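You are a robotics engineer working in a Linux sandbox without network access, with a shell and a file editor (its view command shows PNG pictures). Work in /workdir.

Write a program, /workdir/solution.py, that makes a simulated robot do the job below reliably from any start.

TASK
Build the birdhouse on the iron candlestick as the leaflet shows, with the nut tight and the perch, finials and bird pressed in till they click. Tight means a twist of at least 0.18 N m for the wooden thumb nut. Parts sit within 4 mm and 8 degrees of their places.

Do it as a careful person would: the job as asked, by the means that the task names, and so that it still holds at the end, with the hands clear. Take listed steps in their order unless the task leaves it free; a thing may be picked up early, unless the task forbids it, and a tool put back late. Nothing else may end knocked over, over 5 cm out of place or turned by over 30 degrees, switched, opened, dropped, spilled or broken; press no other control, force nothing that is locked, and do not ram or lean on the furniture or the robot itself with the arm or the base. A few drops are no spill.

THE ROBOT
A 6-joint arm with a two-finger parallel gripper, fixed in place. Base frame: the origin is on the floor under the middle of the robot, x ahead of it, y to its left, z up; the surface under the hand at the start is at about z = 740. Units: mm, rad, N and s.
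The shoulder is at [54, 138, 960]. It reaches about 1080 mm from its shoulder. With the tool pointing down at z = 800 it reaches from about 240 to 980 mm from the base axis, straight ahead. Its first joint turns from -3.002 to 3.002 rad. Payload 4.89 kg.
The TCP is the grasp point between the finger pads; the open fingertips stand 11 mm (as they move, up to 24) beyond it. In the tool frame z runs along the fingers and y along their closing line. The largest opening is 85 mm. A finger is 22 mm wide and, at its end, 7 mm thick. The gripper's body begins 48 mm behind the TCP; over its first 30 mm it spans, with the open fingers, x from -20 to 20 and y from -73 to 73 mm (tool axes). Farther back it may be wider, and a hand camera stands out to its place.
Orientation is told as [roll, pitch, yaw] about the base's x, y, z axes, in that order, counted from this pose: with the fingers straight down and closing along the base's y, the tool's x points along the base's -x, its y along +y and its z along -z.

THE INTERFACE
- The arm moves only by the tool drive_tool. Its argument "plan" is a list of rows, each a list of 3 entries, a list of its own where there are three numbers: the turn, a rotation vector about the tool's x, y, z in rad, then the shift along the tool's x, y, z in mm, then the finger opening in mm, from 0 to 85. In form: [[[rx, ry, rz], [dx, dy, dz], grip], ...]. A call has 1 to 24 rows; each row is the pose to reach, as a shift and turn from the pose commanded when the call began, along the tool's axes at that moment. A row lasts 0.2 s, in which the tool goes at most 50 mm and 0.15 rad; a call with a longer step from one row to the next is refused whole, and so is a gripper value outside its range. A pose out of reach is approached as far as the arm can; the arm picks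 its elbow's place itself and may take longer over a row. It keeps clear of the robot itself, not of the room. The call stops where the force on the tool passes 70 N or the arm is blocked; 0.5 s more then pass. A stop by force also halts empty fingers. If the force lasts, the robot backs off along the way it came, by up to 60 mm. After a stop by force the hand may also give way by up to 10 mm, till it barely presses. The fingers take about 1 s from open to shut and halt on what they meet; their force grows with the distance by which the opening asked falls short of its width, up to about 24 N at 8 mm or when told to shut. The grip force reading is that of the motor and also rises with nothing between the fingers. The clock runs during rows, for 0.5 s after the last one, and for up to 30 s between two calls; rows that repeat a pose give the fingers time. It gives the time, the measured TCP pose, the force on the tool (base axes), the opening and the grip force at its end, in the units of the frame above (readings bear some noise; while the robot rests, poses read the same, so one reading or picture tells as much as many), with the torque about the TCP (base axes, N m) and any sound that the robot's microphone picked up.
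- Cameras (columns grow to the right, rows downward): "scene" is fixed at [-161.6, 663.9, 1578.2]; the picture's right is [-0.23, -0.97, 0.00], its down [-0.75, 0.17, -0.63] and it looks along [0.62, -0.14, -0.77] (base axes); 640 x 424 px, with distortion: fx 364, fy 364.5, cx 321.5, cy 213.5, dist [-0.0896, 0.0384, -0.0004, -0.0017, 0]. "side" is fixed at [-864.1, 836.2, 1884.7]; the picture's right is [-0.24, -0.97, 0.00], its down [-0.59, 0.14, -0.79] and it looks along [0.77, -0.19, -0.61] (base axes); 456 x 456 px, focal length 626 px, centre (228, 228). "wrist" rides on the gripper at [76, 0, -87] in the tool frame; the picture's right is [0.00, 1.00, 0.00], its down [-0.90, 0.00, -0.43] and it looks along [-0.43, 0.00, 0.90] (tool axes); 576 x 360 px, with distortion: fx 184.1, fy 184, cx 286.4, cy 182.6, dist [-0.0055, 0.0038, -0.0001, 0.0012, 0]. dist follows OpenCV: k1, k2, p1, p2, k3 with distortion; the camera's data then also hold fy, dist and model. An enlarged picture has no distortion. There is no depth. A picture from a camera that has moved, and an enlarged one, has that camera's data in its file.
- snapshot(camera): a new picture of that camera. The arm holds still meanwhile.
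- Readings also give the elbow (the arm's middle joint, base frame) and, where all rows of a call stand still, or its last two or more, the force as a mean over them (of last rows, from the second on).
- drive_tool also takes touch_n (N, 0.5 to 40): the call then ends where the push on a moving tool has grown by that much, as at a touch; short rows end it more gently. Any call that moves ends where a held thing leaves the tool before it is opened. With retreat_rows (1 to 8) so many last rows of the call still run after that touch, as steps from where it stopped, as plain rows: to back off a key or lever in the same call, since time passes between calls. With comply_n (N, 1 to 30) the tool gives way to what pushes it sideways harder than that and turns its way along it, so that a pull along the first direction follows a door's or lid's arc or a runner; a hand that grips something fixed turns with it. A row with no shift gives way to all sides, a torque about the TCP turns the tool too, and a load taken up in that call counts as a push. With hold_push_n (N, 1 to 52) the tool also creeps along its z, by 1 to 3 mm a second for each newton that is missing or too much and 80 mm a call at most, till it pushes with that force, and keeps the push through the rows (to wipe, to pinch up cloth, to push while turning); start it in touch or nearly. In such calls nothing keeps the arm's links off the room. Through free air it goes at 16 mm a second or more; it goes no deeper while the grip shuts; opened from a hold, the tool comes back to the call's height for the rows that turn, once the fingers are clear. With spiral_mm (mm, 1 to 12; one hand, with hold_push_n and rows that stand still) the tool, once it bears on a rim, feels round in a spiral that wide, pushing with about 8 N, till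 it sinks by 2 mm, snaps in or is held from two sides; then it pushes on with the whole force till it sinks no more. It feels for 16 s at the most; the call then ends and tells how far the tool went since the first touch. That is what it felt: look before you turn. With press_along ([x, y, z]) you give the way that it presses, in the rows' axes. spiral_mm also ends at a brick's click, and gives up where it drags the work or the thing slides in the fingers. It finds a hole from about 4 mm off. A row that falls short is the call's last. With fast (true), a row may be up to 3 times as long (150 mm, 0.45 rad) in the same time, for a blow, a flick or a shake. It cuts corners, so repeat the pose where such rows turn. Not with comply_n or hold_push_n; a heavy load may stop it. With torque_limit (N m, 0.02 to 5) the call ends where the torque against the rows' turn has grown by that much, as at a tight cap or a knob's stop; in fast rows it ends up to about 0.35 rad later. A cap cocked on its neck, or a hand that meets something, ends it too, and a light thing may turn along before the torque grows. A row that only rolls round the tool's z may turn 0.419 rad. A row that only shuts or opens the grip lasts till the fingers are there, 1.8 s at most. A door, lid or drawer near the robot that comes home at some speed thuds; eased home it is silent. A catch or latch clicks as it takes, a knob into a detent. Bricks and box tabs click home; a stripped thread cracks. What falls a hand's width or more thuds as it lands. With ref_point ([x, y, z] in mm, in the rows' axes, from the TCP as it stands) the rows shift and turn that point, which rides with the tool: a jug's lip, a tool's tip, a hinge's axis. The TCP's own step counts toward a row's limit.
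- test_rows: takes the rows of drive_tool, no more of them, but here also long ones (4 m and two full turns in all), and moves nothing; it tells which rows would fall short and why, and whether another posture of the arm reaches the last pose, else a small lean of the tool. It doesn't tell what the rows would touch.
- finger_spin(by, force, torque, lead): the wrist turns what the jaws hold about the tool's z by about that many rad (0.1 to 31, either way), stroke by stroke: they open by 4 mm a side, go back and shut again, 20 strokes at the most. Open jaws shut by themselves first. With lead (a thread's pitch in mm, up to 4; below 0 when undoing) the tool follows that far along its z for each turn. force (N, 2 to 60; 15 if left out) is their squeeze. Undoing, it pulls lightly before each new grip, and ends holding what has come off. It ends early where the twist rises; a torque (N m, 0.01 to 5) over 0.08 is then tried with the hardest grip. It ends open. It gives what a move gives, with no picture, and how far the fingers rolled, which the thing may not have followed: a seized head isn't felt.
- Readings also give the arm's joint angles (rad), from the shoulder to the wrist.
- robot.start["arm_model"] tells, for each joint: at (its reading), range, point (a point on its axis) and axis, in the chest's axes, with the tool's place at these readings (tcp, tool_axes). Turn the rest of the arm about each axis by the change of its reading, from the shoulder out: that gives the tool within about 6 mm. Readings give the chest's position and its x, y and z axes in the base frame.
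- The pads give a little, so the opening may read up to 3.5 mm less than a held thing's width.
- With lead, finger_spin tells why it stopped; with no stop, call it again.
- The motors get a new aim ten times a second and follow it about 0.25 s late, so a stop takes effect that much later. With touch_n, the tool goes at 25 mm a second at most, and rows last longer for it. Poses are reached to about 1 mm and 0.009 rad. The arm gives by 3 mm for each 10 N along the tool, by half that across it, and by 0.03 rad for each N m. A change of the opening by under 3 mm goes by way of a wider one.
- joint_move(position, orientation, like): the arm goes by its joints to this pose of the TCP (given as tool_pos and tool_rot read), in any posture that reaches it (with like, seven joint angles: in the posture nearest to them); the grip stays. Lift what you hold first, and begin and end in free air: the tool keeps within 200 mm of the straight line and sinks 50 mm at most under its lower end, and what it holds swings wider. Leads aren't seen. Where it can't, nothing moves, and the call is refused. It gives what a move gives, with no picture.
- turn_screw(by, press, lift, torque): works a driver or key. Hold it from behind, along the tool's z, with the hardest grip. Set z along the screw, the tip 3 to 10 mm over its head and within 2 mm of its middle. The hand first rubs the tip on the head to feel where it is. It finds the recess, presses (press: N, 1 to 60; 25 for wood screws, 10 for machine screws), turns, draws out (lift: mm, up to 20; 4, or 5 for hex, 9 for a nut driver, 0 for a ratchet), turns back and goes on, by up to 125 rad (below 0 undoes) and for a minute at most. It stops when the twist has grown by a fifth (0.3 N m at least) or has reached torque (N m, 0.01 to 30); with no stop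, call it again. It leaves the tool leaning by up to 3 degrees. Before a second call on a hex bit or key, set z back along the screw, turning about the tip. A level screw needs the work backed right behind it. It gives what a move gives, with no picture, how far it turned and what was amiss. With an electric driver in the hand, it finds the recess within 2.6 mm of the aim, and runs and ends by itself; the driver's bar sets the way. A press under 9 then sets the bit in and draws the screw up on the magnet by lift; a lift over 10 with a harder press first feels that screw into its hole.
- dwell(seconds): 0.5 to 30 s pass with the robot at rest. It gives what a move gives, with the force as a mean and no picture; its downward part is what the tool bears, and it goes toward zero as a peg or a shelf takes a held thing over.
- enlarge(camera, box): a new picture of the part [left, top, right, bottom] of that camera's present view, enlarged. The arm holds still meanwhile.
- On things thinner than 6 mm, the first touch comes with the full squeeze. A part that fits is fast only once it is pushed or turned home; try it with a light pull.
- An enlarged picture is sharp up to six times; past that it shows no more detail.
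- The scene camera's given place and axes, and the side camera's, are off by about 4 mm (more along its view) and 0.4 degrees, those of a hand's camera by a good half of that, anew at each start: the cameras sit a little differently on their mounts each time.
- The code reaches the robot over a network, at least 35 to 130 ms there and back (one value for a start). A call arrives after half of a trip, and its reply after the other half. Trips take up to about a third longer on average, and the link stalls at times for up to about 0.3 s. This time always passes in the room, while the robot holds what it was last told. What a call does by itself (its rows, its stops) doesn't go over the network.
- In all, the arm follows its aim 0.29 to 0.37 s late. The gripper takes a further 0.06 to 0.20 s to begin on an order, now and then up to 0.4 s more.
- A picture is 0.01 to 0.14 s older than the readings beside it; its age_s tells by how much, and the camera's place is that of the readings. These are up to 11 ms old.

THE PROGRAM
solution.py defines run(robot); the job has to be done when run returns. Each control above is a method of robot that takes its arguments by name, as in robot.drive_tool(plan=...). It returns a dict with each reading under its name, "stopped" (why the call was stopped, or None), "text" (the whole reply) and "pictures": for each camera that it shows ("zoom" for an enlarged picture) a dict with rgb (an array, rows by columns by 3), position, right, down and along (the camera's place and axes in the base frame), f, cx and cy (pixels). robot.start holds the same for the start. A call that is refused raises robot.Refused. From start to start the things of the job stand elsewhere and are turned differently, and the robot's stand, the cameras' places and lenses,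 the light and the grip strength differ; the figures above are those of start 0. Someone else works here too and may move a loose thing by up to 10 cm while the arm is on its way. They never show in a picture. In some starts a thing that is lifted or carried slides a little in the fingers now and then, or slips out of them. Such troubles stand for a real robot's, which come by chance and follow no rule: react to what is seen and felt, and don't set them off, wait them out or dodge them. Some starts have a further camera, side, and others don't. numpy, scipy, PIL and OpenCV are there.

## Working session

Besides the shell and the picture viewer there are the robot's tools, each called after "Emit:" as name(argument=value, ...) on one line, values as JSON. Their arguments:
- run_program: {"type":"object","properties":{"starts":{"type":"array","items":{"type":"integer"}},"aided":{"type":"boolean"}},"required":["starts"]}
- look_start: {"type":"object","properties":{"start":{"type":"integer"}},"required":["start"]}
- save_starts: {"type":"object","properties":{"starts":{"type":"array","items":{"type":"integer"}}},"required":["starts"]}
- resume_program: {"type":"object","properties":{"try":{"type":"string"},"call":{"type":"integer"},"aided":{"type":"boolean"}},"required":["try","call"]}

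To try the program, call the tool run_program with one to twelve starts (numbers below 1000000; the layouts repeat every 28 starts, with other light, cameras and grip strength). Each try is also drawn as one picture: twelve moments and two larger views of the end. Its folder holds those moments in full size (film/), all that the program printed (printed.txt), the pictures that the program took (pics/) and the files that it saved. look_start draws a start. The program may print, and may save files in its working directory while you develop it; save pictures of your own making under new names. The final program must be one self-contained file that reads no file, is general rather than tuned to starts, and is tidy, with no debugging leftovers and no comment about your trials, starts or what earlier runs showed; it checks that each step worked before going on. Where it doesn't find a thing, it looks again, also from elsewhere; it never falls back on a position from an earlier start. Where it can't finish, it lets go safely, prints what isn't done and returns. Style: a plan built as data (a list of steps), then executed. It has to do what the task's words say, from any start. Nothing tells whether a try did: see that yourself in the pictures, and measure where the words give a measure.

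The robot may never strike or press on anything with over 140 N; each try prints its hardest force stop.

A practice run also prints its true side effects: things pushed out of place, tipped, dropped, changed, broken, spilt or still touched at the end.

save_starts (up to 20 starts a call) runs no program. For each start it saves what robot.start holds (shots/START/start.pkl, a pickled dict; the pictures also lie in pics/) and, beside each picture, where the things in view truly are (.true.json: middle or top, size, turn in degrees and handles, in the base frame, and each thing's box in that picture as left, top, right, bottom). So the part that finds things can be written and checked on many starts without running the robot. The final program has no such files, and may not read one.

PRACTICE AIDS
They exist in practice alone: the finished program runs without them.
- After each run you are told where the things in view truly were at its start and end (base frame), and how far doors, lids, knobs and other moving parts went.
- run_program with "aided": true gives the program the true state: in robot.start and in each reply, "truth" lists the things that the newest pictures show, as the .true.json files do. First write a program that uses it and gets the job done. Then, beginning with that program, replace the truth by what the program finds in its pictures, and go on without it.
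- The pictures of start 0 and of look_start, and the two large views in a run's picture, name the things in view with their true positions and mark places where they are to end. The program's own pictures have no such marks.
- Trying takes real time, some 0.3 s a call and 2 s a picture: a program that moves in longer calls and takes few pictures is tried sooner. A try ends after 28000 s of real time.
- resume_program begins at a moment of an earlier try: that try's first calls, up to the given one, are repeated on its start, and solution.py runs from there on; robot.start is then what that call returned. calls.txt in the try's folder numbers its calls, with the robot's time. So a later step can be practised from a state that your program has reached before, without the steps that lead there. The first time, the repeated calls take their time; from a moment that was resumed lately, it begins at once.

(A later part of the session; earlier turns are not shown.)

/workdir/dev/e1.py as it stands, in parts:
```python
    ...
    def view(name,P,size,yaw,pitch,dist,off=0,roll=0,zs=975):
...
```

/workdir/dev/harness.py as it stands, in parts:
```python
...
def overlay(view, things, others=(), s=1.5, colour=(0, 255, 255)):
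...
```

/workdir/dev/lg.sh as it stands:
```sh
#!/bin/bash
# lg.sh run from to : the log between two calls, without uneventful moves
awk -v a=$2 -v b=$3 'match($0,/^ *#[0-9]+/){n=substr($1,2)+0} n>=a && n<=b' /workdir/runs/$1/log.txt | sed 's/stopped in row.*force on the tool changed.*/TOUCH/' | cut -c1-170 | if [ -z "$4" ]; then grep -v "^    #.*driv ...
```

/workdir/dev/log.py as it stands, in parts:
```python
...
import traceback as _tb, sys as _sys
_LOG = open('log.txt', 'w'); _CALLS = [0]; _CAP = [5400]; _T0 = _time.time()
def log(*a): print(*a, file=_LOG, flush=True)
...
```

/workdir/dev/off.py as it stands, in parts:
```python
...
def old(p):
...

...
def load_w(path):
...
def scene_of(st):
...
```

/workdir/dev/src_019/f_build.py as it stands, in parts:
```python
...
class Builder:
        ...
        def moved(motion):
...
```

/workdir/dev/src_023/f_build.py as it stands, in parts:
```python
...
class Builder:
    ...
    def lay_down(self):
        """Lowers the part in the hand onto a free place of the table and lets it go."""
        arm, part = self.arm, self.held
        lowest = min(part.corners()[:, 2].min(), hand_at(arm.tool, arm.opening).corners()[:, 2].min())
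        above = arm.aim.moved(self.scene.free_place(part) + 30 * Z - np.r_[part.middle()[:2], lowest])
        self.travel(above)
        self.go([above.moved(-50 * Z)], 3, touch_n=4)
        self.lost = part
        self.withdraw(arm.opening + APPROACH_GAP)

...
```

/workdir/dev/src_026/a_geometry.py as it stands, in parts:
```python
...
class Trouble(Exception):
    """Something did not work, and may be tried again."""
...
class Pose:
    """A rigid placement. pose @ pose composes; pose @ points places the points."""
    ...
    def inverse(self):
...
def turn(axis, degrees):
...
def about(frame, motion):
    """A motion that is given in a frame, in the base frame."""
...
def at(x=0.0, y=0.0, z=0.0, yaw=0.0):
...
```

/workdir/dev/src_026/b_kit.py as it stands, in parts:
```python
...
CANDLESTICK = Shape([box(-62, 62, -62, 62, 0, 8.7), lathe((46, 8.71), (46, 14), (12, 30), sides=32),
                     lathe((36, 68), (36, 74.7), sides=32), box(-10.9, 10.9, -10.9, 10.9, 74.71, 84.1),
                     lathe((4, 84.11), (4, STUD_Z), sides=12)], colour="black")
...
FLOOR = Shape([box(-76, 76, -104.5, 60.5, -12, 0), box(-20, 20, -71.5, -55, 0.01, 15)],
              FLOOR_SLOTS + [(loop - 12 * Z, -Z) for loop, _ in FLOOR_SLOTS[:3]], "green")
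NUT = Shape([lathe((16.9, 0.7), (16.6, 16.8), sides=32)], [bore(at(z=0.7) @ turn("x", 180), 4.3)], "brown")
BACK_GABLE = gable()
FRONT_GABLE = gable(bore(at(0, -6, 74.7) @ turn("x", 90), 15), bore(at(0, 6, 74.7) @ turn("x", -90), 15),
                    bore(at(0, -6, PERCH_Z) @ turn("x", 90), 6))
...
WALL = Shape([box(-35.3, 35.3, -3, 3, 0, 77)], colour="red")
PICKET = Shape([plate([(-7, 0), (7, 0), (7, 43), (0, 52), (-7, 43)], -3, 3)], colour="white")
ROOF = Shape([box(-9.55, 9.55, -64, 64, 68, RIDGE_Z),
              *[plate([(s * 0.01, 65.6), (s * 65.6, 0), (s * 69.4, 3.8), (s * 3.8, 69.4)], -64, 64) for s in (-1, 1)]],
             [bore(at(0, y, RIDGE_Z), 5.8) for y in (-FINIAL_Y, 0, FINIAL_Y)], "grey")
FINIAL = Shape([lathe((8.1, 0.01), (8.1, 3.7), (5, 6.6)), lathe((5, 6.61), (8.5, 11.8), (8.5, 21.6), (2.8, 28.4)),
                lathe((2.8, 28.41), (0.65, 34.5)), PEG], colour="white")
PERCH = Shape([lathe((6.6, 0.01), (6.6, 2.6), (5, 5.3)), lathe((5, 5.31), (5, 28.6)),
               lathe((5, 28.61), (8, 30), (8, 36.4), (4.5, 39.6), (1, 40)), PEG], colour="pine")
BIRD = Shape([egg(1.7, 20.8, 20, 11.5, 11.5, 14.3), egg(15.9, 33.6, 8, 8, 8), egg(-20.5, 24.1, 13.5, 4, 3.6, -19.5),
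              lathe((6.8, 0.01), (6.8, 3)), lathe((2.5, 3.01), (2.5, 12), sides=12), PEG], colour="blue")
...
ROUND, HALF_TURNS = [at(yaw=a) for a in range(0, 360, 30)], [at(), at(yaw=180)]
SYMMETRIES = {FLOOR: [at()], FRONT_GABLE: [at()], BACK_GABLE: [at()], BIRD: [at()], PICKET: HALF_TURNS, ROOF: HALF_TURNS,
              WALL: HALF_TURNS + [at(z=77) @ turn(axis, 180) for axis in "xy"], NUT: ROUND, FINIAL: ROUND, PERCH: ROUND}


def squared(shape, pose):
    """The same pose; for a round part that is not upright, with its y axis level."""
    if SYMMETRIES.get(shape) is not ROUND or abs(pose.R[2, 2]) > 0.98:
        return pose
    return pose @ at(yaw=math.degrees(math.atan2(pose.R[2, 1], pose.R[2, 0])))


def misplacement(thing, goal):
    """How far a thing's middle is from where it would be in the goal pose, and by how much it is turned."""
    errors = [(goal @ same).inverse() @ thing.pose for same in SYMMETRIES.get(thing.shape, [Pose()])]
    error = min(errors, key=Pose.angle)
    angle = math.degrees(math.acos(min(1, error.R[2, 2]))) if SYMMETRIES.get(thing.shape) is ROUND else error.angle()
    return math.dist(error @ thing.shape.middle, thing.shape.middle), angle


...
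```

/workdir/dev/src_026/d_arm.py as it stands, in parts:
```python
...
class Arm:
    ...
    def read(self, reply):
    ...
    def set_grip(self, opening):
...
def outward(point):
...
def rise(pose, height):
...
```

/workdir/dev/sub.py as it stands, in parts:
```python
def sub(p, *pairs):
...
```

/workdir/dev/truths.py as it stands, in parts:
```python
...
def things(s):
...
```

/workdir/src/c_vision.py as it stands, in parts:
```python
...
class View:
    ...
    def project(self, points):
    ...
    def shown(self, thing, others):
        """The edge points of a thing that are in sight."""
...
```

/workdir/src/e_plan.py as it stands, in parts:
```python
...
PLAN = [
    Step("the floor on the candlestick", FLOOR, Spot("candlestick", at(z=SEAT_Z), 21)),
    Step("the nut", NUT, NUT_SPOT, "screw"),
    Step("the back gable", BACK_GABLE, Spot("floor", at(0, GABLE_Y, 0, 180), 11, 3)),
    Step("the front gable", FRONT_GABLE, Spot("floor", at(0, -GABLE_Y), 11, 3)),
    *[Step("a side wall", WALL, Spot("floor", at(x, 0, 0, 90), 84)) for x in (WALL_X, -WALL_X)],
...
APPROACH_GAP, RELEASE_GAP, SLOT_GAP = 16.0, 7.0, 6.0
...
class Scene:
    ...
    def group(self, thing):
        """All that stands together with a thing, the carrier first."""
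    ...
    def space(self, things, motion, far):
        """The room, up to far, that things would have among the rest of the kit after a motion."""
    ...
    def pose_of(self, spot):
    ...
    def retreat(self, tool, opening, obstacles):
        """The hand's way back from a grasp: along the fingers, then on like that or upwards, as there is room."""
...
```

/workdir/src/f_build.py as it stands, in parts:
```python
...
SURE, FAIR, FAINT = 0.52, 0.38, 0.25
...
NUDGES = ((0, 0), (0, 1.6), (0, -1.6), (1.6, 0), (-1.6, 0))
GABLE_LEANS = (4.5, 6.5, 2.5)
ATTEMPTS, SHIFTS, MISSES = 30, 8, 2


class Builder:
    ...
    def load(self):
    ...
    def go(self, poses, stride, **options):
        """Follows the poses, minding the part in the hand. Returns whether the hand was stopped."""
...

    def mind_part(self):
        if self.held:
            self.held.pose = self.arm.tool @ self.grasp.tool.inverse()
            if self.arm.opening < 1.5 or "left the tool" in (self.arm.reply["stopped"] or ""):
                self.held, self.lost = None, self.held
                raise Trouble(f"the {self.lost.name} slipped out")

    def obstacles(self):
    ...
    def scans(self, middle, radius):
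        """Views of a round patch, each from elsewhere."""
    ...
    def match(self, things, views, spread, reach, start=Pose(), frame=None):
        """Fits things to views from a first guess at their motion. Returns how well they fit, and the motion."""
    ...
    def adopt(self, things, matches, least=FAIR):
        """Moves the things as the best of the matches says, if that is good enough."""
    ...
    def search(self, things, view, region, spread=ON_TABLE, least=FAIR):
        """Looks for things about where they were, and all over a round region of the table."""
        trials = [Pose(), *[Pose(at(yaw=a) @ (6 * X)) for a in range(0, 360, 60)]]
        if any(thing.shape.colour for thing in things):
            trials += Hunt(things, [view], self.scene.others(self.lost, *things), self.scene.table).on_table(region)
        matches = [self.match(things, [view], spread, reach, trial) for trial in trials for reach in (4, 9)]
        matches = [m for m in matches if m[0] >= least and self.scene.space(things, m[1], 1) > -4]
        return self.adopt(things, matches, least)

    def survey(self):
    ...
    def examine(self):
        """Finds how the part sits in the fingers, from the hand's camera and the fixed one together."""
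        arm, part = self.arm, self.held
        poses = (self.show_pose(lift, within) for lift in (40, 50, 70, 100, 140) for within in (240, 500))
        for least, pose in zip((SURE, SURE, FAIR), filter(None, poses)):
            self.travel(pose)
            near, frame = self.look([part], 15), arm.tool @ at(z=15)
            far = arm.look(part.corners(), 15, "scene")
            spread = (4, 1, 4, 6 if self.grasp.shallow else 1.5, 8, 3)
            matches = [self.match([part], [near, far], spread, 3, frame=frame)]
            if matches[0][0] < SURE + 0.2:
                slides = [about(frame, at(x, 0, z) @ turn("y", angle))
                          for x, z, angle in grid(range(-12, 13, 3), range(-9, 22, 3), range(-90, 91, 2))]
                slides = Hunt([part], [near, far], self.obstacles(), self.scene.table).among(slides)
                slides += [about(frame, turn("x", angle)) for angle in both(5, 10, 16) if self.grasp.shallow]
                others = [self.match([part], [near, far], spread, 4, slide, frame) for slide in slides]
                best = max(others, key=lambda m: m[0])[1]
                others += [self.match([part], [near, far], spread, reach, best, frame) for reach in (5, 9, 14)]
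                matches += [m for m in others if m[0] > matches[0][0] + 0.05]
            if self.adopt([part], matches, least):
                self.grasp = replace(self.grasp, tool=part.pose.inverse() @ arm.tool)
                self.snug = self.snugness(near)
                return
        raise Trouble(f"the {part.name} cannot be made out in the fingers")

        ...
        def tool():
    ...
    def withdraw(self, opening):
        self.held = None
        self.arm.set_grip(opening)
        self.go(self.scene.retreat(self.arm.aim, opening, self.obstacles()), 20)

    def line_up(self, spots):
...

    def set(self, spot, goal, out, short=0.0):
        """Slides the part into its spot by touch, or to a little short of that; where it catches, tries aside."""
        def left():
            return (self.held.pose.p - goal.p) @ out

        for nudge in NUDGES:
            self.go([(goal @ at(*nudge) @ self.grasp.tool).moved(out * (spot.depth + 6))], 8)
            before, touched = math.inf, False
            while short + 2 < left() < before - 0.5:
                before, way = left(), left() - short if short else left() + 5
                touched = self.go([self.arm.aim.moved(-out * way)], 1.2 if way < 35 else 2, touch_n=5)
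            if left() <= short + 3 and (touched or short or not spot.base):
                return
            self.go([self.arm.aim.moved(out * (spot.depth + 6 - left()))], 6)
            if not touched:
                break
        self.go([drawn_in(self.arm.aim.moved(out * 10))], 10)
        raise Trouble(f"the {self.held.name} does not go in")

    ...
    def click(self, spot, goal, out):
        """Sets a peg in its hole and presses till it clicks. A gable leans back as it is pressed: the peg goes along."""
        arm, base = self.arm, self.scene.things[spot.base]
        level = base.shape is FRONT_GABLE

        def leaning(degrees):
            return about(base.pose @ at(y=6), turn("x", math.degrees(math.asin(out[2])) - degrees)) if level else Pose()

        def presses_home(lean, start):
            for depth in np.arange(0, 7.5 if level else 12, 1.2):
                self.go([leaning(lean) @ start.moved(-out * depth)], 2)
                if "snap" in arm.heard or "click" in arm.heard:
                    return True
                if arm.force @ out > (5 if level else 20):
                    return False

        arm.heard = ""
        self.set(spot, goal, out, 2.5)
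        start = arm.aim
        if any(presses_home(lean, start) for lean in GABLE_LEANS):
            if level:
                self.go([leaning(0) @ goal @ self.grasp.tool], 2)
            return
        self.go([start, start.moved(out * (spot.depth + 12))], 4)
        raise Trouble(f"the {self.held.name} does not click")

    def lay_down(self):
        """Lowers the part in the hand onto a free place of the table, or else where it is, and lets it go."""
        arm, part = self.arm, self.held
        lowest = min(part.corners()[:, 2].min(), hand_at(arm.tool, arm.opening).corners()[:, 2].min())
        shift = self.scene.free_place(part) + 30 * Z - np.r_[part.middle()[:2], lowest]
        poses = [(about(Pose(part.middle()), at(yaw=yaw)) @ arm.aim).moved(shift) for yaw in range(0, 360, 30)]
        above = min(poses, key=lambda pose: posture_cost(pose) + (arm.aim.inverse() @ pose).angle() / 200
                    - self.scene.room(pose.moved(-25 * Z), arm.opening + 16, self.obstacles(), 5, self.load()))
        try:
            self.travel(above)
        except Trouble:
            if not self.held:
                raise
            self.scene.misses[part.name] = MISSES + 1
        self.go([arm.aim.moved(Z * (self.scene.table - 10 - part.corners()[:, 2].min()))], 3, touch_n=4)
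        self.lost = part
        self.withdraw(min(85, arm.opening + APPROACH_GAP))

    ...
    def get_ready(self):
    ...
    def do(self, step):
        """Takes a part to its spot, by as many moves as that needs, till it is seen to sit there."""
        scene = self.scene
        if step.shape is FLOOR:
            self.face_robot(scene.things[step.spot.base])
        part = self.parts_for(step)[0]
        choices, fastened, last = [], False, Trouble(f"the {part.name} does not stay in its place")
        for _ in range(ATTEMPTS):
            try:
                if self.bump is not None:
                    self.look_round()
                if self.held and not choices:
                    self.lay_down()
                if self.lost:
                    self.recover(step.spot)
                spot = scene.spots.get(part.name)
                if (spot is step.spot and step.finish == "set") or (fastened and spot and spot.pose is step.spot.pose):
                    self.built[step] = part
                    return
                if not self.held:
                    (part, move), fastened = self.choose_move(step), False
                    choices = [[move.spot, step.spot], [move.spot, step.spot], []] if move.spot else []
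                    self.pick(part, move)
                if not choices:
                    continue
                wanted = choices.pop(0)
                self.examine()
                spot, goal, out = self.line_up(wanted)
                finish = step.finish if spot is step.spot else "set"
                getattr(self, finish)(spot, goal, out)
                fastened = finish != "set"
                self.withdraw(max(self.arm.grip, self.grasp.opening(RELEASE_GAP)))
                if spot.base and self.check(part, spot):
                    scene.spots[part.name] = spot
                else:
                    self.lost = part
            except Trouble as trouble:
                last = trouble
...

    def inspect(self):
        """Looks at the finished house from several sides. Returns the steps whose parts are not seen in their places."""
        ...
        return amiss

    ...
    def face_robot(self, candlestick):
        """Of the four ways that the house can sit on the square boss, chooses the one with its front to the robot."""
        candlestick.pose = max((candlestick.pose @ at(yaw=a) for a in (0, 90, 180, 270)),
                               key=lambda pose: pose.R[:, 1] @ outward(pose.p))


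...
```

```bash
cd /workdir && dev/lg.sh 028_start31 640 725 | cut -c1-130; echo; dev/lg.sh 028_start31 455 600 | cut -c1-150
```

```text
  v130 locate roof ok 0.84 0.84 | 0.6 -0.0 -0.0 / -0.0 -0.0 -0.1
    #646 t1202.2 drive 5 {'touch_n': 6} p[521.7, 389.6, 838.4] F[0.2, -0.5, 0.7] w34.8   
  v131 pick roof ok 0.81 | -0.4 0.1 0.0 / -0.0 0.0 -0.0
  v133 examine roof ok 0.81 | 0.3 -0.2 0.2 / -0.1 -0.1 -0.1
  snug 0.79 of 0.95
  v134 locate candlestick ok 0.68 0.68 | 0.2 0.1 -0.1 / 0.0 -0.0 -0.0
  snug 0.80 of 0.79
  v135 refine candlestick ok 0.75 | -0.3 -0.1 -0.1 / 0.0 -0.0 0.0
  lined up for floor
    #668 t1228.8 drive 23 {'touch_n': 5} p[470.9, 624.2, 988.3] F[-0.4, -0.2, 0.5] w18.8 TOUCH
    #669 t1230.2 drive 10 {'touch_n': 5} p[471.3, 624.4, 988.4] F[-0.2, 0.7, 0.3] w18.8 TOUCH
    #672 t1236.6 drive 23 {'touch_n': 5} p[472.0, 625.1, 988.5] F[0.4, 0.3, 0.3] w18.8 TOUCH
    #673 t1238.1 drive 10 {'touch_n': 5} p[470.9, 624.8, 988.4] F[0.4, -0.4, 0.7] w18.8 TOUCH
    #676 t1244.3 drive 23 {'touch_n': 5} p[469.7, 622.9, 988.7] F[0.7, 0.5, 0.3] w18.8 TOUCH
    #677 t1245.8 drive 10 {'touch_n': 5} p[469.7, 622.9, 988.5] F[0.1, -0.8, 0.1] w18.8 TOUCH
    #680 t1252.0 drive 23 {'touch_n': 5} p[471.1, 623.8, 988.9] F[-0.6, 0.5, 0.7] w18.8 TOUCH
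    #681 t1253.5 drive 11 {'touch_n': 5} p[471.2, 623.8, 988.7] F[-0.5, 0.6, 0.2] w18.8 TOUCH
    #684 t1259.6 drive 23 {'touch_n': 5} p[470.1, 625.0, 988.8] F[1.0, -0.1, 0.7] w18.8 TOUCH
    #685 t1261.1 drive 11 {'touch_n': 5} p[470.0, 624.5, 988.7] F[0.4, -0.9, 0.1] w18.8 TOUCH
  !! set Trouble the roof does not go in
  v137 examine roof ok 0.38 0.78 0.78 0.78 0.78 | -0.2 -0.1 -6.8 / 0.0 0.1 0.1
  snug 0.76 of 0.79
  v138 locate candlestick ok 0.67 0.67 | 0.1 0.3 -0.1 / 0.0 -0.0 0.0
  snug 0.80 of 0.76
  v139 refine candlestick ok 0.74 | -0.1 -0.2 -0.1 / 0.0 -0.0 0.0
  lined up for floor
    #704 t1285.1 drive 23 {'touch_n': 5} p[470.7, 624.4, 988.3] F[0.6, 1.0, 0.8] w18.8 TOUCH
  left 0.1 1.2 0.0 / 0.4 0.0 0.2
  v140 check roof ok 0.86 0.86 | 0.0 1.5 -0.4 / 0.5 0.0 0.2
  check True 1.1 0.6
STEP 14 call 708
PICK finial 1 -> roof cost 0.1 off 0 lean -0 w17 play 0 real 2058
  v141 locate tray ok 0.80 0.80 | -0.5 0.1 0.1 / -0.0 0.0 0.1
    #714 t1298.0 drive 4 {'touch_n': 6} p[203.2, 814.9, 794.7] F[-0.5, -0.1, 0.3] w33.1   
  v142 pick finial 1 ok 0.92 | 0.4 -0.1 -0.0 / 0.0 -0.0 -0.0
  v144 examine finial 1 ok 0.84 | -0.2 0.4 -0.4 / 0.4 0.3 0.0
  snug 0.82 of 0.76
  v145 locate candlestick ok 0.67 0.67 | 0.1 0.2 -0.1 / 0.1 -0.0 0.0

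    #457 t867.8 drive 5 {'touch_n': 6} p[647.9, 336.0, 799.6] F[0.2, -1.1, -0.2] w22.2   
  v82 pick picket 4 ok 0.99 | -0.4 -0.2 0.0 / 0.1 -0.1 0.1
    #464 t876.4 drive 11  p[630.8, 363.3, 861.9] F[-0.4, -0.1, 0.6] w0.0 stopped in row 9: the held thing left the tool; the commande  
  !! travel Trouble the picket 4 slipped out
RECOVER picket 4 630.6 363.1 810.0 / 0.1 0.3 105.9
  v86 pin_down picket 4 ok 0.82 0.82 0.79 0.79 0.78 | -0.6 -0.2 -0.4 / -0.9 0.1 -14.6
  v90 settle picket 4 ok 0.80 | 0.1 0.1 -0.0 / 0.5 -0.3 -2.1
  v94 pin_down roof ok 0.76 0.76 | -0.4 0.3 -0.1 / 0.0 -0.0 0.1
  v98 pin_down picket rack ok 0.74 0.74 | 0.2 0.5 0.5 / -0.0 0.0 -0.0
RECOVERED found picket 4 at [611. 343. 743.] up [-0.  1.  0.] in None
PICK picket 1 -> floor cost 1.0 off 0 lean -0 w6 play 0 real 1565
  v99 locate picket rack ok 0.68 0.68 | -0.1 -1.0 -0.5 / -0.1 0.0 0.1
    #498 t952.0 drive 5 {'touch_n': 6} p[686.0, 305.7, 798.6] F[0.1, 0.7, -0.3] w22.4   
  v100 pick picket 1 ok 0.97 | -0.4 0.4 -0.0 / 0.5 -0.1 0.0
  v102 examine picket 1 ok 0.97 | 0.2 -0.1 1.7 / -0.1 1.5 -0.5
  snug 0.99 of 1.00
  v103 locate candlestick ok 0.62 0.62 | 0.5 0.2 0.0 / 0.0 -0.0 -0.1
  snug 0.98 of 0.99
  v104 refine candlestick ok 0.63 | -0.6 -0.2 -0.1 / -0.0 0.0 0.3
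  lined up for floor
    #520 t979.5 drive 18 {'touch_n': 5} p[451.0, 510.9, 869.7] F[0.6, 1.0, 1.1] w6.1 TOUCH
  left -0.6 -0.5 0.2 / -0.2 0.2 0.1
  v105 check picket 1 ok 0.93 0.93 | -0.5 -0.3 -0.1 / 0.2 -0.1 -0.3
  check True 0.6 0.4
STEP 12 call 524
PICK picket 4 -> ROUGH cost 0.0 off 0 lean -0 w52 play 0 real 1636
  v106 locate picket 4 ok 0.82 0.82 | -0.2 -0.1 0.2 / -0.0 0.1 -0.0
    #530 t993.2 drive 5 {'touch_n': 6} p[608.2, 344.6, 762.3] F[0.7, 0.0, 0.2] w66.5   
  v107 pick picket 4 ok 0.79 | -0.1 -0.0 0.1 / 0.3 0.2 -0.1
    #539 t1013.4 drive 14 {'touch_n': 4} p[289.5, 712.9, 762.5] F[-0.2, -0.6, 0.6] w52.3 TOUCH
RECOVER picket 4 309.5 729.9 743.2 / 85.6 -32.9 -33.1
  v111 pin_down picket 4 ok 0.89 0.88 0.87 0.86 0.86 | -0.6 1.6 -0.2 / 2.1 -0.1 14.2
  v115 settle picket 4 ok 0.89 | -0.0 -0.5 0.1 / -0.4 -0.0 -0.8
RECOVERED found picket 4 at [292. 710. 743.] up [ 0. -1.  0.] in None
PICK picket 4 -> picket rack cost 6.8 off 32 lean 0 w14 play 0 real 1745
  v116 locate picket 4 ok 0.91 0.91 | -0.2 0.0 0.1 / 0.0 -0.0 0.0
    #573 t1090.2 drive 4 {'touch_n': 6} p[285.6, 702.6, 767.1] F[0.1, -0.3, -0.3] w30.8   
  v117 pick picket 4 ok 0.98 | 0.2 0.1 -0.1 / 0.8 0.1 0.1
  v119 examine picket 4 ok 0.91 | 0.6 0.6 -0.4 / 0.1 -1.0 0.5
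  snug 0.99 of 0.99
  v120 locate picket rack ok 0.68 0.68 | 0.3 1.0 -0.0 / -0.0 -0.0 0.0
  snug 0.96 of 0.99
  v121 refine picket rack ok 0.54 | 0.2 -0.4 0.2 / -0.0 -0.0 -0.0
  lined up for picket rack
    #597 t1127.7 drive 19 {'touch_n': 5} p[605.1, 210.6, 783.7] F[0.1, -0.7, 1.0] w14.0 TOUCH
  left -0.9 -0.4 -0.1 / -0.1 -0.2 0.2
  v122 check picket 4 ok 0.97 0.97 | 1.7 -0.2 -0.0 / -0.6 0.0 0.1
  check True 1.7 0.6
PICK picket 4 -> floor cost 1.1 off 1 lean 1 w6 play 0 real 1808
```

```bash
cd /workdir && for d in runs/028_*; do echo "$d $(grep aim $d/log.txt)  FAILs: $(grep -c FAIL $d/log.txt) guard: $(grep -c "touch_n.: 8" $d/log.txt) maxF: $(grep -o 'F\[[^]]*\]' $d/log.txt | tr -d 'F[],' | awk '{f=sqrt($1*$1+$2*$2+$3*$3); if(f>m)m=f} END{print m}')"; done; grep -h FAIL runs/028_start[34]*/log.txt | awk '{print $2,$3,$4}' | sort | uniq -c | sort -rn; grep "candlestick.*ok" runs/028_start35/log.txt | cut -c1-120 | awk '{ if ($NF>0.5 || $NF<-0.5) print }'
```

```text
runs/028_start30   aim 0.79  FAILs: 3 guard: 2 maxF: 4.61411
runs/028_start31   aim 0.78  FAILs: 0 guard: 2 maxF: 3.04959
runs/028_start32   aim 0.78  FAILs: 0 guard: 2 maxF: 3.92683
runs/028_start33   aim 0.69  FAILs: 0 guard: 2 maxF: 4.19881
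runs/028_start35   aim 0.74  FAILs: 4 guard: 0 maxF: 9.30806
runs/028_start38   aim 0.83  FAILs: 3 guard: 0 maxF: 10.7191
runs/028_start39   aim 0.72  FAILs: 0 guard: 0 maxF: 3.63593
runs/028_start40   aim 0.72  FAILs: 1 guard: 1 maxF: 4.13401
runs/028_start41   aim 0.78  FAILs: 2 guard: 0 maxF: 5.15461
runs/028_start56   aim 0.78  FAILs: 60 guard: 0 maxF: 9.32148
     10 refine candlestick FAIL
      1 settle floor FAIL
      1 pick perch FAIL
      1 locate gable rack
  v0 search candlestick ok 0.53 | 432.9 550.9 1.5 / 0.1 -0.0 -160.3
  v21 locate candlestick ok 0.70 0.69 | 0.2 -0.7 -0.2 / 0.0 -0.0 -2.6
  v50 refine candlestick ok 0.59 | -1.0 -0.1 0.0 / -0.1 0.1 0.6
```

```bash
cd /workdir && cp -r src dev/src_028 && cat > /tmp/e.py <<'E'
exec(open('dev/sub.py').read())
sub('src/b_kit.py','''SYMMETRIES = {FLOOR: [at()], FRONT_GABLE: [at()], BACK_GABLE: [at()], BIRD: [at()], PICKET: HALF_TURNS, ROOF: HALF_TURNS,
              WALL: HALF_TURNS + [at(z=77) @ turn(axis, 180) for axis in "xy"], NUT: ROUND, FINIAL: ROUND, PERCH: ROUND}
''','''SYMMETRIES = collections.defaultdict(lambda: [at()], {
    CANDLESTICK: ROUND[::3], PICKET: HALF_TURNS, ROOF: HALF_TURNS, NUT: ROUND, FINIAL: ROUND, PERCH: ROUND,
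    WALL: HALF_TURNS + [at(z=77) @ turn(axis, 180) for axis in "xy"]})
''','if SYMMETRIES.get(shape) is not ROUND','if SYMMETRIES[shape] is not ROUND',
'SYMMETRIES.get(thing.shape, [Pose()])]','SYMMETRIES[thing.shape]]',
'if SYMMETRIES.get(thing.shape) is ROUND else','if SYMMETRIES[thing.shape] is ROUND else')
sub('src/f_build.py','''        matches = [m for m in matches if m[0] >= least and self.scene.space(things, m[1], 1) > -4]
        return self.adopt(things, matches, least)
''','''        likes = [about(things[0].pose, same) for same in SYMMETRIES[things[0].shape]] if len(things) == 1 else [Pose()]
        matches = [(score, min((motion @ like for like in likes), key=Pose.angle)) for score, motion in matches
                   if score >= least and self.scene.space(things, motion, 1) > -4]
        return self.adopt(things, matches, least)
''','''        candlestick.pose = max((candlestick.pose @ at(yaw=a) for a in (0, 90, 180, 270)),
''','''        candlestick.pose = max((candlestick.pose @ same for same in SYMMETRIES[CANDLESTICK]),
''','''    def mind_part(self):
        if self.held:
            self.held.pose = self.arm.tool @ self.grasp.tool.inverse()
            if self.arm.opening < 1.5 or "left the tool" in (self.arm.reply["stopped"] or ""):
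                self.held, self.lost = None, self.held
                raise Trouble(f"the {self.lost.name} slipped out")
''','''    def mind_part(self, least=1.5):
        """Keeps track of the part in the hand. It has slipped out if the fingers have closed to under the least."""
        if self.held:
            self.held.pose = self.arm.tool @ self.grasp.tool.inverse()
            if self.arm.opening < least or "left the tool" in (self.arm.reply["stopped"] or ""):
                self.lost = self.held
                self.withdraw(self.arm.opening + RELEASE_GAP)
                raise Trouble(f"the {self.lost.name} slipped out")
''','''        self.held = None
        self.arm.set_grip(opening)
        self.go(self.scene.retreat(self.arm.aim, opening, self.obstacles()), 20)
''','''        self.held = None
        self.arm.set_grip(min(85, opening))
        self.go(self.scene.retreat(self.arm.aim, self.arm.grip, self.obstacles()), 20)
''','''        self.withdraw(min(85, arm.opening + APPROACH_GAP))''','''        self.withdraw(arm.opening + APPROACH_GAP)''',
'''            spread = (4, 1, 4, 6 if self.grasp.shallow else 1.5, 8, 3)
''','''            spread = (4, 1, 4, 6 if self.grasp.shallow else 1.5, 8, 0.003 if self.grasp.width < FLAT else 3)
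''','''ATTEMPTS, SHIFTS, MISSES = 30, 8, 2
''','''PUSHES = (5, 5, 8, 12, 12, 12, 12)
FLAT = 13.0  # The pads set anything thinner square to themselves.
ATTEMPTS, BALKS, SHIFTS, MISSES = 30, 8, 8, 2
''','''        for nudge in NUDGES:
            self.go([(goal @ at(*nudge) @ self.grasp.tool).moved(out * (spot.depth + 6))], 8)
            before, touched = math.inf, False
            while short + 2 < left() < before - 0.5:
                before, way = left(), left() - short if short else left() + 5
                touched = self.go([self.arm.aim.moved(-out * way)], 1.2 if way < 35 else 2, touch_n=5)
''','''        width = self.arm.opening
        for nudge in NUDGES:
            self.go([(goal @ at(*nudge) @ self.grasp.tool).moved(out * (spot.depth + 6))], 8)
            before, touched = math.inf, False
            for push in itertools.takewhile(lambda _: short + 2 < left() < before - 0.5, PUSHES):
                before, way = left(), left() - short if short else left() + 5
                touched = self.go([self.arm.aim.moved(-out * way)], 1.2 if way < 35 else 2, touch_n=min(push, most))
                self.mind_part(width - 4)
''','''    def set(self, spot, goal, out, short=0.0):
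        """Slides the part into its spot by touch, or to a little short of that; where it catches, tries aside."""
''','''    def set(self, spot, goal, out, short=0.0, most=math.inf):
        """Slides the part into its spot by touch, or to a little short of that; where it catches, tries aside."""
''','''        self.set(spot, goal, out, 2.5)
''','''        self.set(spot, goal, out, 2.5, 5)
''','''        choices, fastened, last = [], False, Trouble(f"the {part.name} does not stay in its place")
        for _ in range(ATTEMPTS):
''','''        choices, fastened, tries, last = [], False, 0, Trouble(f"the {part.name} does not stay in its place")
        for _ in range(ATTEMPTS):
''','''                if not self.held:
                    (part, move)''','''                if tries >= TRIES:
                    break
                if not self.held:
                    (part, move)''','''                finish = step.finish if spot is step.spot else "set"
''','''                finish, tries = step.finish if spot is step.spot else "set", tries + (spot is step.spot)
''','ATTEMPTS, BALKS, SHIFTS, MISSES = 30, 8, 8, 2','ATTEMPTS, TRIES, SHIFTS, MISSES = 30, 8, 8, 2')
s=open('src/f_build.py').read()
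i=s.index('    def inspect(self):')
s=s[:i]+'''    def build(self):
        self.get_ready()
        for step in PLAN:
            self.do(step)

    def inspect(self):
        """Looks at the house from several sides, and strikes out the steps whose parts are not in their places."""
        if not self.built:
            return
        scene, house = self.scene, self.scene.group(self.built[PLAN[0]])
        views = list(itertools.islice(self.scans(house[0].pose @ (150 * Z), 110), 3))
        self.adopt(house, [self.match(house, views, (3, 3, 0.3, 0.1, 0.1, 2), 3)])
        for step, part in list(self.built.items()):
            if sum(len(view.shown(part, house)) for view in views) > 0.3 * len(part.shape.points):
                seen = self.adopt([part], [self.match([part], views, (2, 2, 2, 2, 2, 2), 3)], FAINT)
                shift, angle = misplacement(part, scene.pose_of(step.spot))
                if not seen or shift > 4 or angle > 8:
                    del self.built[step]

    def stand_clear(self):
        self.go(rise(self.arm.aim, self.scene.table + 380), 30, touch_n=10)

    def face_robot(self, candlestick):
        """Of the four ways that the house can sit on the square boss, chooses the one with its front to the robot."""
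        candlestick.pose = max((candlestick.pose @ same for same in SYMMETRIES[CANDLESTICK]),
                               key=lambda pose: pose.R[:, 1] @ outward(pose.p))


def run(robot):
    builder = Builder(robot)
    for stage in builder.build, builder.lay_down, builder.inspect, builder.stand_clear:
        try:
            stage()
        except (Trouble, Failure, robot.Refused) as trouble:
            print(f"Stopped: {trouble}.")
    undone = [step.label for step in PLAN if step not in builder.built]
    print(f"Not done: {', '.join(undone)}." if undone else "The birdhouse is built.")
'''
open('src/f_build.py','w').write(s)
sub('src/f_build.py','''        """Lowers the part in the hand onto a free place of the table, or else where it is, and lets it go."""
        arm, part = self.arm, self.held
''','''        """Lowers any part in the hand onto a free place of the table, or else where it is, and lets it go."""
        arm, part = self.arm, self.held
        if not part:
            return
''','''                if self.held and not choices:
                    self.lay_down()
''','''                if not choices:
                    self.lay_down()
''')
E
python3 /tmp/e.py && sed -i 's/_CAP = \[5400\]/_CAP = [3600]/' dev/log.py && ./mk.sh && sed -n '/    def do(self/,/    def build/p' src/f_build.py; grep -n "inspect" runs/028_start3[01]/log.txt | cut -c1-150
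```

```text
    def do(self, step):
        """Takes a part to its spot, by as many moves as that needs, till it is seen to sit there."""
        scene = self.scene
        if step.shape is FLOOR:
            self.face_robot(scene.things[step.spot.base])
        part = self.parts_for(step)[0]
        choices, fastened, tries, last = [], False, 0, Trouble(f"the {part.name} does not stay in its place")
        for _ in range(ATTEMPTS):
            try:
                if self.bump is not None:
                    self.look_round()
                if not choices:
                    self.lay_down()
                if self.lost:
                    self.recover(step.spot)
                spot = scene.spots.get(part.name)
                if (spot is step.spot and step.finish == "set") or (fastened and spot and spot.pose is step.spot.pose):
                    self.built[step] = part
                    return
                if tries >= TRIES:
                    break
                if not self.held:
                    (part, move), fastened = self.choose_move(step), False
                    choices = [[move.spot, step.spot], [move.spot, step.spot], []] if move.spot else []
                    self.pick(part, move)
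                if not choices:
                    continue
                wanted = choices.pop(0)
                self.examine()
                spot, goal, out = self.line_up(wanted)
                finish, tries = step.finish if spot is step.spot else "set", tries + (spot is step.spot)
                getattr(self, finish)(spot, goal, out)
                fastened = finish != "set"
                self.withdraw(max(self.arm.grip, self.grasp.opening(RELEASE_GAP)))
                if spot.base and self.check(part, spot):
                    scene.spots[part.name] = spot
                else:
                    self.lost = part
            except Trouble as trouble:
                last = trouble
        raise last

    def build(self):
runs/028_start30/log.txt:610:  v125 inspect candlestick ok 0.65 | 0.7 -0.4 -0.2 / -0.1 -0.2 -0.1
runs/028_start30/log.txt:611:  v128 inspect floor ok 0.54 | -0.0 -0.1 -1.8 / -0.3 0.3 0.1
runs/028_start30/log.txt:612:  v131 inspect perch ok 0.55 | 0.1 -1.3 -0.7 / -0.5 0.1 0.0
runs/028_start30/log.txt:613:  v134 inspect picket 1 ok 0.69 | -0.1 -0.1 -0.7 / -0.1 0.3 0.4
runs/028_start30/log.txt:614:  v137 inspect picket 2 ok 0.82 | -0.1 0.1 -0.6 / 0.3 0.6 0.3
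runs/028_start30/log.txt:615:  v140 inspect picket 4 ok 0.69 | -0.0 0.0 -0.8 / -0.3 0.4 0.5
runs/028_start30/log.txt:616:  v143 inspect picket 3 ok 0.70 | -0.3 -0.1 -0.6 / 0.1 0.4 -0.1
runs/028_start30/log.txt:617:  v146 inspect picket 5 ok 0.69 | 0.2 -0.4 -1.0 / -0.3 0.2 0.2
runs/028_start30/log.txt:618:  v149 inspect picket 6 ok 0.76 | -0.0 0.1 0.1 / -0.2 0.3 1.0
runs/028_start30/log.txt:619:  v152 inspect roof ok 0.69 | 0.0 -0.1 0.0 / -0.1 -0.1 -0.0
runs/028_start30/log.txt:620:  v155 inspect finial 2 ok 0.71 | 0.2 -0.3 0.3 / 0.0 -0.1 -0.1
runs/028_start31/log.txt:762:  v167 inspect candlestick ok 0.72 | -0.1 0.5 0.1 / 0.1 0.0 -0.1
runs/028_start31/log.txt:763:  v170 inspect floor ok 0.64 | -0.1 -0.0 0.1 / 0.1 -0.1 0.1
runs/028_start31/log.txt:764:  v173 inspect perch ok 0.62 | -0.3 -0.4 0.1 / -0.8 0.0 0.0
runs/028_start31/log.txt:765:  v176 inspect picket 6 ok 0.81 | 0.1 0.2 0.1 / -0.0 0.1 0.7
runs/028_start31/log.txt:766:  v179 inspect picket 3 ok 0.87 | -0.3 0.8 -0.1 / 0.4 0.2 0.3
runs/028_start31/log.txt:767:  v182 inspect picket 5 ok 0.87 | -0.0 0.3 0.1 / 0.1 0.2 0.7
runs/028_start31/log.txt:768:  v185 inspect picket 2 ok 0.85 | -0.5 0.2 -0.0 / -0.1 0.1 0.6
runs/028_start31/log.txt:769:  v188 inspect picket 1 ok 0.82 | 0.5 0.5 -0.2 / 0.0 -0.0 0.8
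runs/028_start31/log.txt:770:  v191 inspect picket 4 ok 0.73 | -0.4 -0.1 0.1 / 0.0 -0.1 0.0
runs/028_start31/log.txt:771:  v194 inspect roof ok 0.76 | 0.1 -0.6 -0.0 / -0.4 -0.1 -0.1
runs/028_start31/log.txt:772:  v197 inspect finial 2 ok 0.72 | 0.1 0.3 0.9 / -0.2 0.0 -0.0
```

```bash
cd /workdir && cat > dev/c5.py <<'E'
exec(open('/workdir/dev/off.py').read())
for d in sorted(glob.glob('runs/028_*/')):
    ws=sorted(glob.glob(d+'w*.pkl'))[-3:]
    if '56' in d: continue
    views=[load_w(w)[0] for w in ws]; st=load_w(ws[-1])[2]
    b=Builder.__new__(Builder); b.scene=sc=scene_of(st); b.lost=b.held=None
    house=sc.group(sc.things['floor']); out=[]
    for i,n in st['built'].items():
        part=sc.things[n]
        w=sum(part.shape.weight[v.shown(part,house)].sum() for v in views)
        q,m=b.match([part],views,(2,2,2,2,2,2),3)
        s,a=misplacement(part.moved(m),sc.pose_of(PLAN[i].spot))
        if 'picket' not in n: out.append(f'{n[:5]} {w/part.shape.radius:.1f} q{q:.2f} {s:.1f}/{a:.0f}')
    print(d[-3:-1],' | '.join(out))
    if '30' in d: cv2.imwrite('/tmp/m.png',np.hstack([overlay(v,[],s=1) for v in views]))
E
python3 dev/c5.py
```

```text
30 floor 8.5 q0.54 1.5/1 | nut 0.0 q0.00 0.8/0 | back  0.0 q0.00 0.9/0 | front 0.5 q0.78 1.7/2 | wall  0.0 q0.00 0.4/0 | wall  0.0 q0.00 0.4/0 | perch 7.3 q0.55 1.3/1 | roof 13.3 q0.70 1.3/0 | finia 5.5 q0.80 0.3/1 | finia 8.6 q0.72 0.8/0 | bird 5.9 q0.70 1.6/1
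31 floor 8.6 q0.63 0.6/0 | nut 0.0 q0.00 0.8/0 | back  0.0 q0.00 0.5/1 | front 0.5 q0.77 1.0/1 | wall  0.0 q0.00 0.5/1 | wall  0.0 q0.00 0.6/0 | perch 7.4 q0.62 0.1/1 | roof 13.3 q0.76 0.6/0 | finia 5.3 q0.84 0.4/0 | finia 8.6 q0.72 0.8/0 | bird 5.8 q0.75 1.4/2
32 floor 7.8 q0.53 1.6/1 | nut 0.0 q0.00 1.0/0 | back  0.0 q0.00 0.8/0 | front 0.9 q0.42 0.9/1 | wall  0.0 q0.00 0.2/1 | wall  0.0 q0.00 0.2/1 | perch 7.7 q0.53 2.2/0 | roof 11.6 q0.73 1.5/0 | finia 6.0 q0.70 1.5/1 | finia 8.7 q0.68 1.9/0 | bird 6.0 q0.73 2.2/1
33 floor 8.3 q0.60 1.4/0 | nut 0.0 q0.00 0.7/0 | back  0.0 q0.00 0.3/0 | front 0.4 q0.76 1.1/1 | wall  0.0 q0.00 0.7/0 | wall  0.0 q0.00 0.5/1 | perch 7.2 q0.54 1.4/0 | roof 12.1 q0.74 1.0/0 | finia 5.8 q0.76 0.4/0 | finia 8.6 q0.68 0.5/0 | bird 5.9 q0.77 1.8/2
35 floor 6.8 q0.56 0.7/1 | nut 0.0 q0.00 1.2/0 | back  0.0 q0.00 0.6/1 | front 0.4 q0.59 1.1/1 | wall  0.0 q0.00 0.3/1 | wall  0.0 q0.00 0.5/0 | perch 6.2 q0.59 1.4/1 | roof 11.7 q0.84 1.3/1 | finia 6.5 q0.65 0.6/0 | finia 9.1 q0.64 0.8/0 | bird 6.2 q0.73 1.8/1
38 floor 7.4 q0.60 0.6/1 | nut 0.0 q0.00 0.9/0 | back  0.0 q0.00 0.6/0 | front 1.2 q0.62 1.4/2 | wall  0.0 q0.00 0.3/1 | wall  0.0 q0.00 0.6/0 | perch 7.1 q0.62 2.3/0 | roof 11.7 q0.79 1.9/1 | finia 6.4 q0.65 0.5/0 | finia 9.1 q0.72 0.5/0 | bird 6.1 q0.73 1.6/1
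39 floor 8.5 q0.63 0.7/0 | nut 0.0 q0.00 0.9/0 | back  0.0 q0.00 0.9/0 | front 0.6 q0.52 0.4/1 | wall  0.0 q0.00 0.5/1 | wall  0.0 q0.00 1.1/0 | perch 7.4 q0.52 1.1/1 | roof 12.0 q0.69 2.0/0 | finia 5.7 q0.78 0.9/0 | finia 8.7 q0.69 0.8/0 | bird 5.9 q0.75 2.0/1
40 floor 7.9 q0.67 0.8/1 | nut 0.0 q0.00 1.0/0 | back  0.0 q0.00 0.6/1 | front 0.8 q0.66 1.5/2 | wall  0.0 q0.00 0.5/0 | wall  0.0 q0.00 0.4/0 | perch 7.4 q0.66 1.0/1 | roof 11.7 q0.75 0.8/0 | finia 5.6 q0.80 0.6/0 | finia 8.7 q0.70 0.7/0 | bird 5.9 q0.78 1.8/1
41 floor 6.5 q0.60 1.3/1 | nut 0.0 q0.00 1.0/0 | back  0.0 q0.00 0.9/0 | front 1.1 q0.58 0.9/1 | wall  0.0 q0.00 0.3/0 | wall  0.0 q0.00 0.4/0 | perch 6.0 q0.62 1.1/0 | roof 10.7 q0.77 0.7/0 | finia 6.7 q0.71 0.8/0 | finia 9.1 q0.72 1.0/0 | bird 6.0 q0.73 2.1/1
```

View /tmp/m.png

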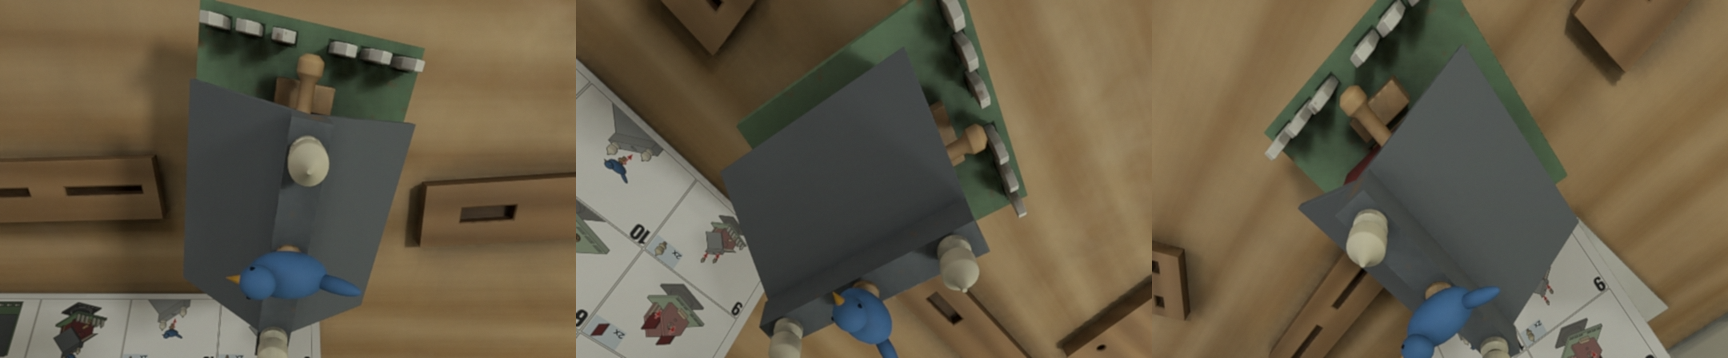

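```bash
cd /workdir && cat > /tmp/e.py <<'E'
exec(open('dev/sub.py').read())
sub('src/f_build.py','''            if sum(len(view.shown(part, house)) for view in views) > 0.3 * len(part.shape.points):
''','''            if sum(part.shape.weight[view.shown(part, house)].sum() for view in views) > 3 * part.shape.radius:
''','house[0].pose @ (150 * Z), 110), 3))','house[0].pose @ (170 * Z), 135), 3))')
E
python3 /tmp/e.py; python3 - <<'E'
exec(open('/workdir/dev/off.py').read())
v,things,st=load_w(sorted(glob.glob('runs/028_start41/w*.pkl'))[0])
st=pickle.load(open(sorted(glob.glob('runs/028_start41/step00_*.pkl'))[0],'rb')); sc=scene_of(st)
L=sc.things['leaflet'].pose
c=L@np.array([[-211,149,263],[211,149,263],[211,0,0],[-211,0,0]],float)
H=cv2.getPerspectiveTransform(np.float32(v.project(c)),np.float32([[0,0],[1400,0],[1400,1000],[0,1000]]))
cv2.imwrite('/tmp/m.png',cv2.warpPerspective(v.rgb[...,::-1],H,(1400,1000),flags=cv2.INTER_CUBIC))
E
```

```text
(no output)
```

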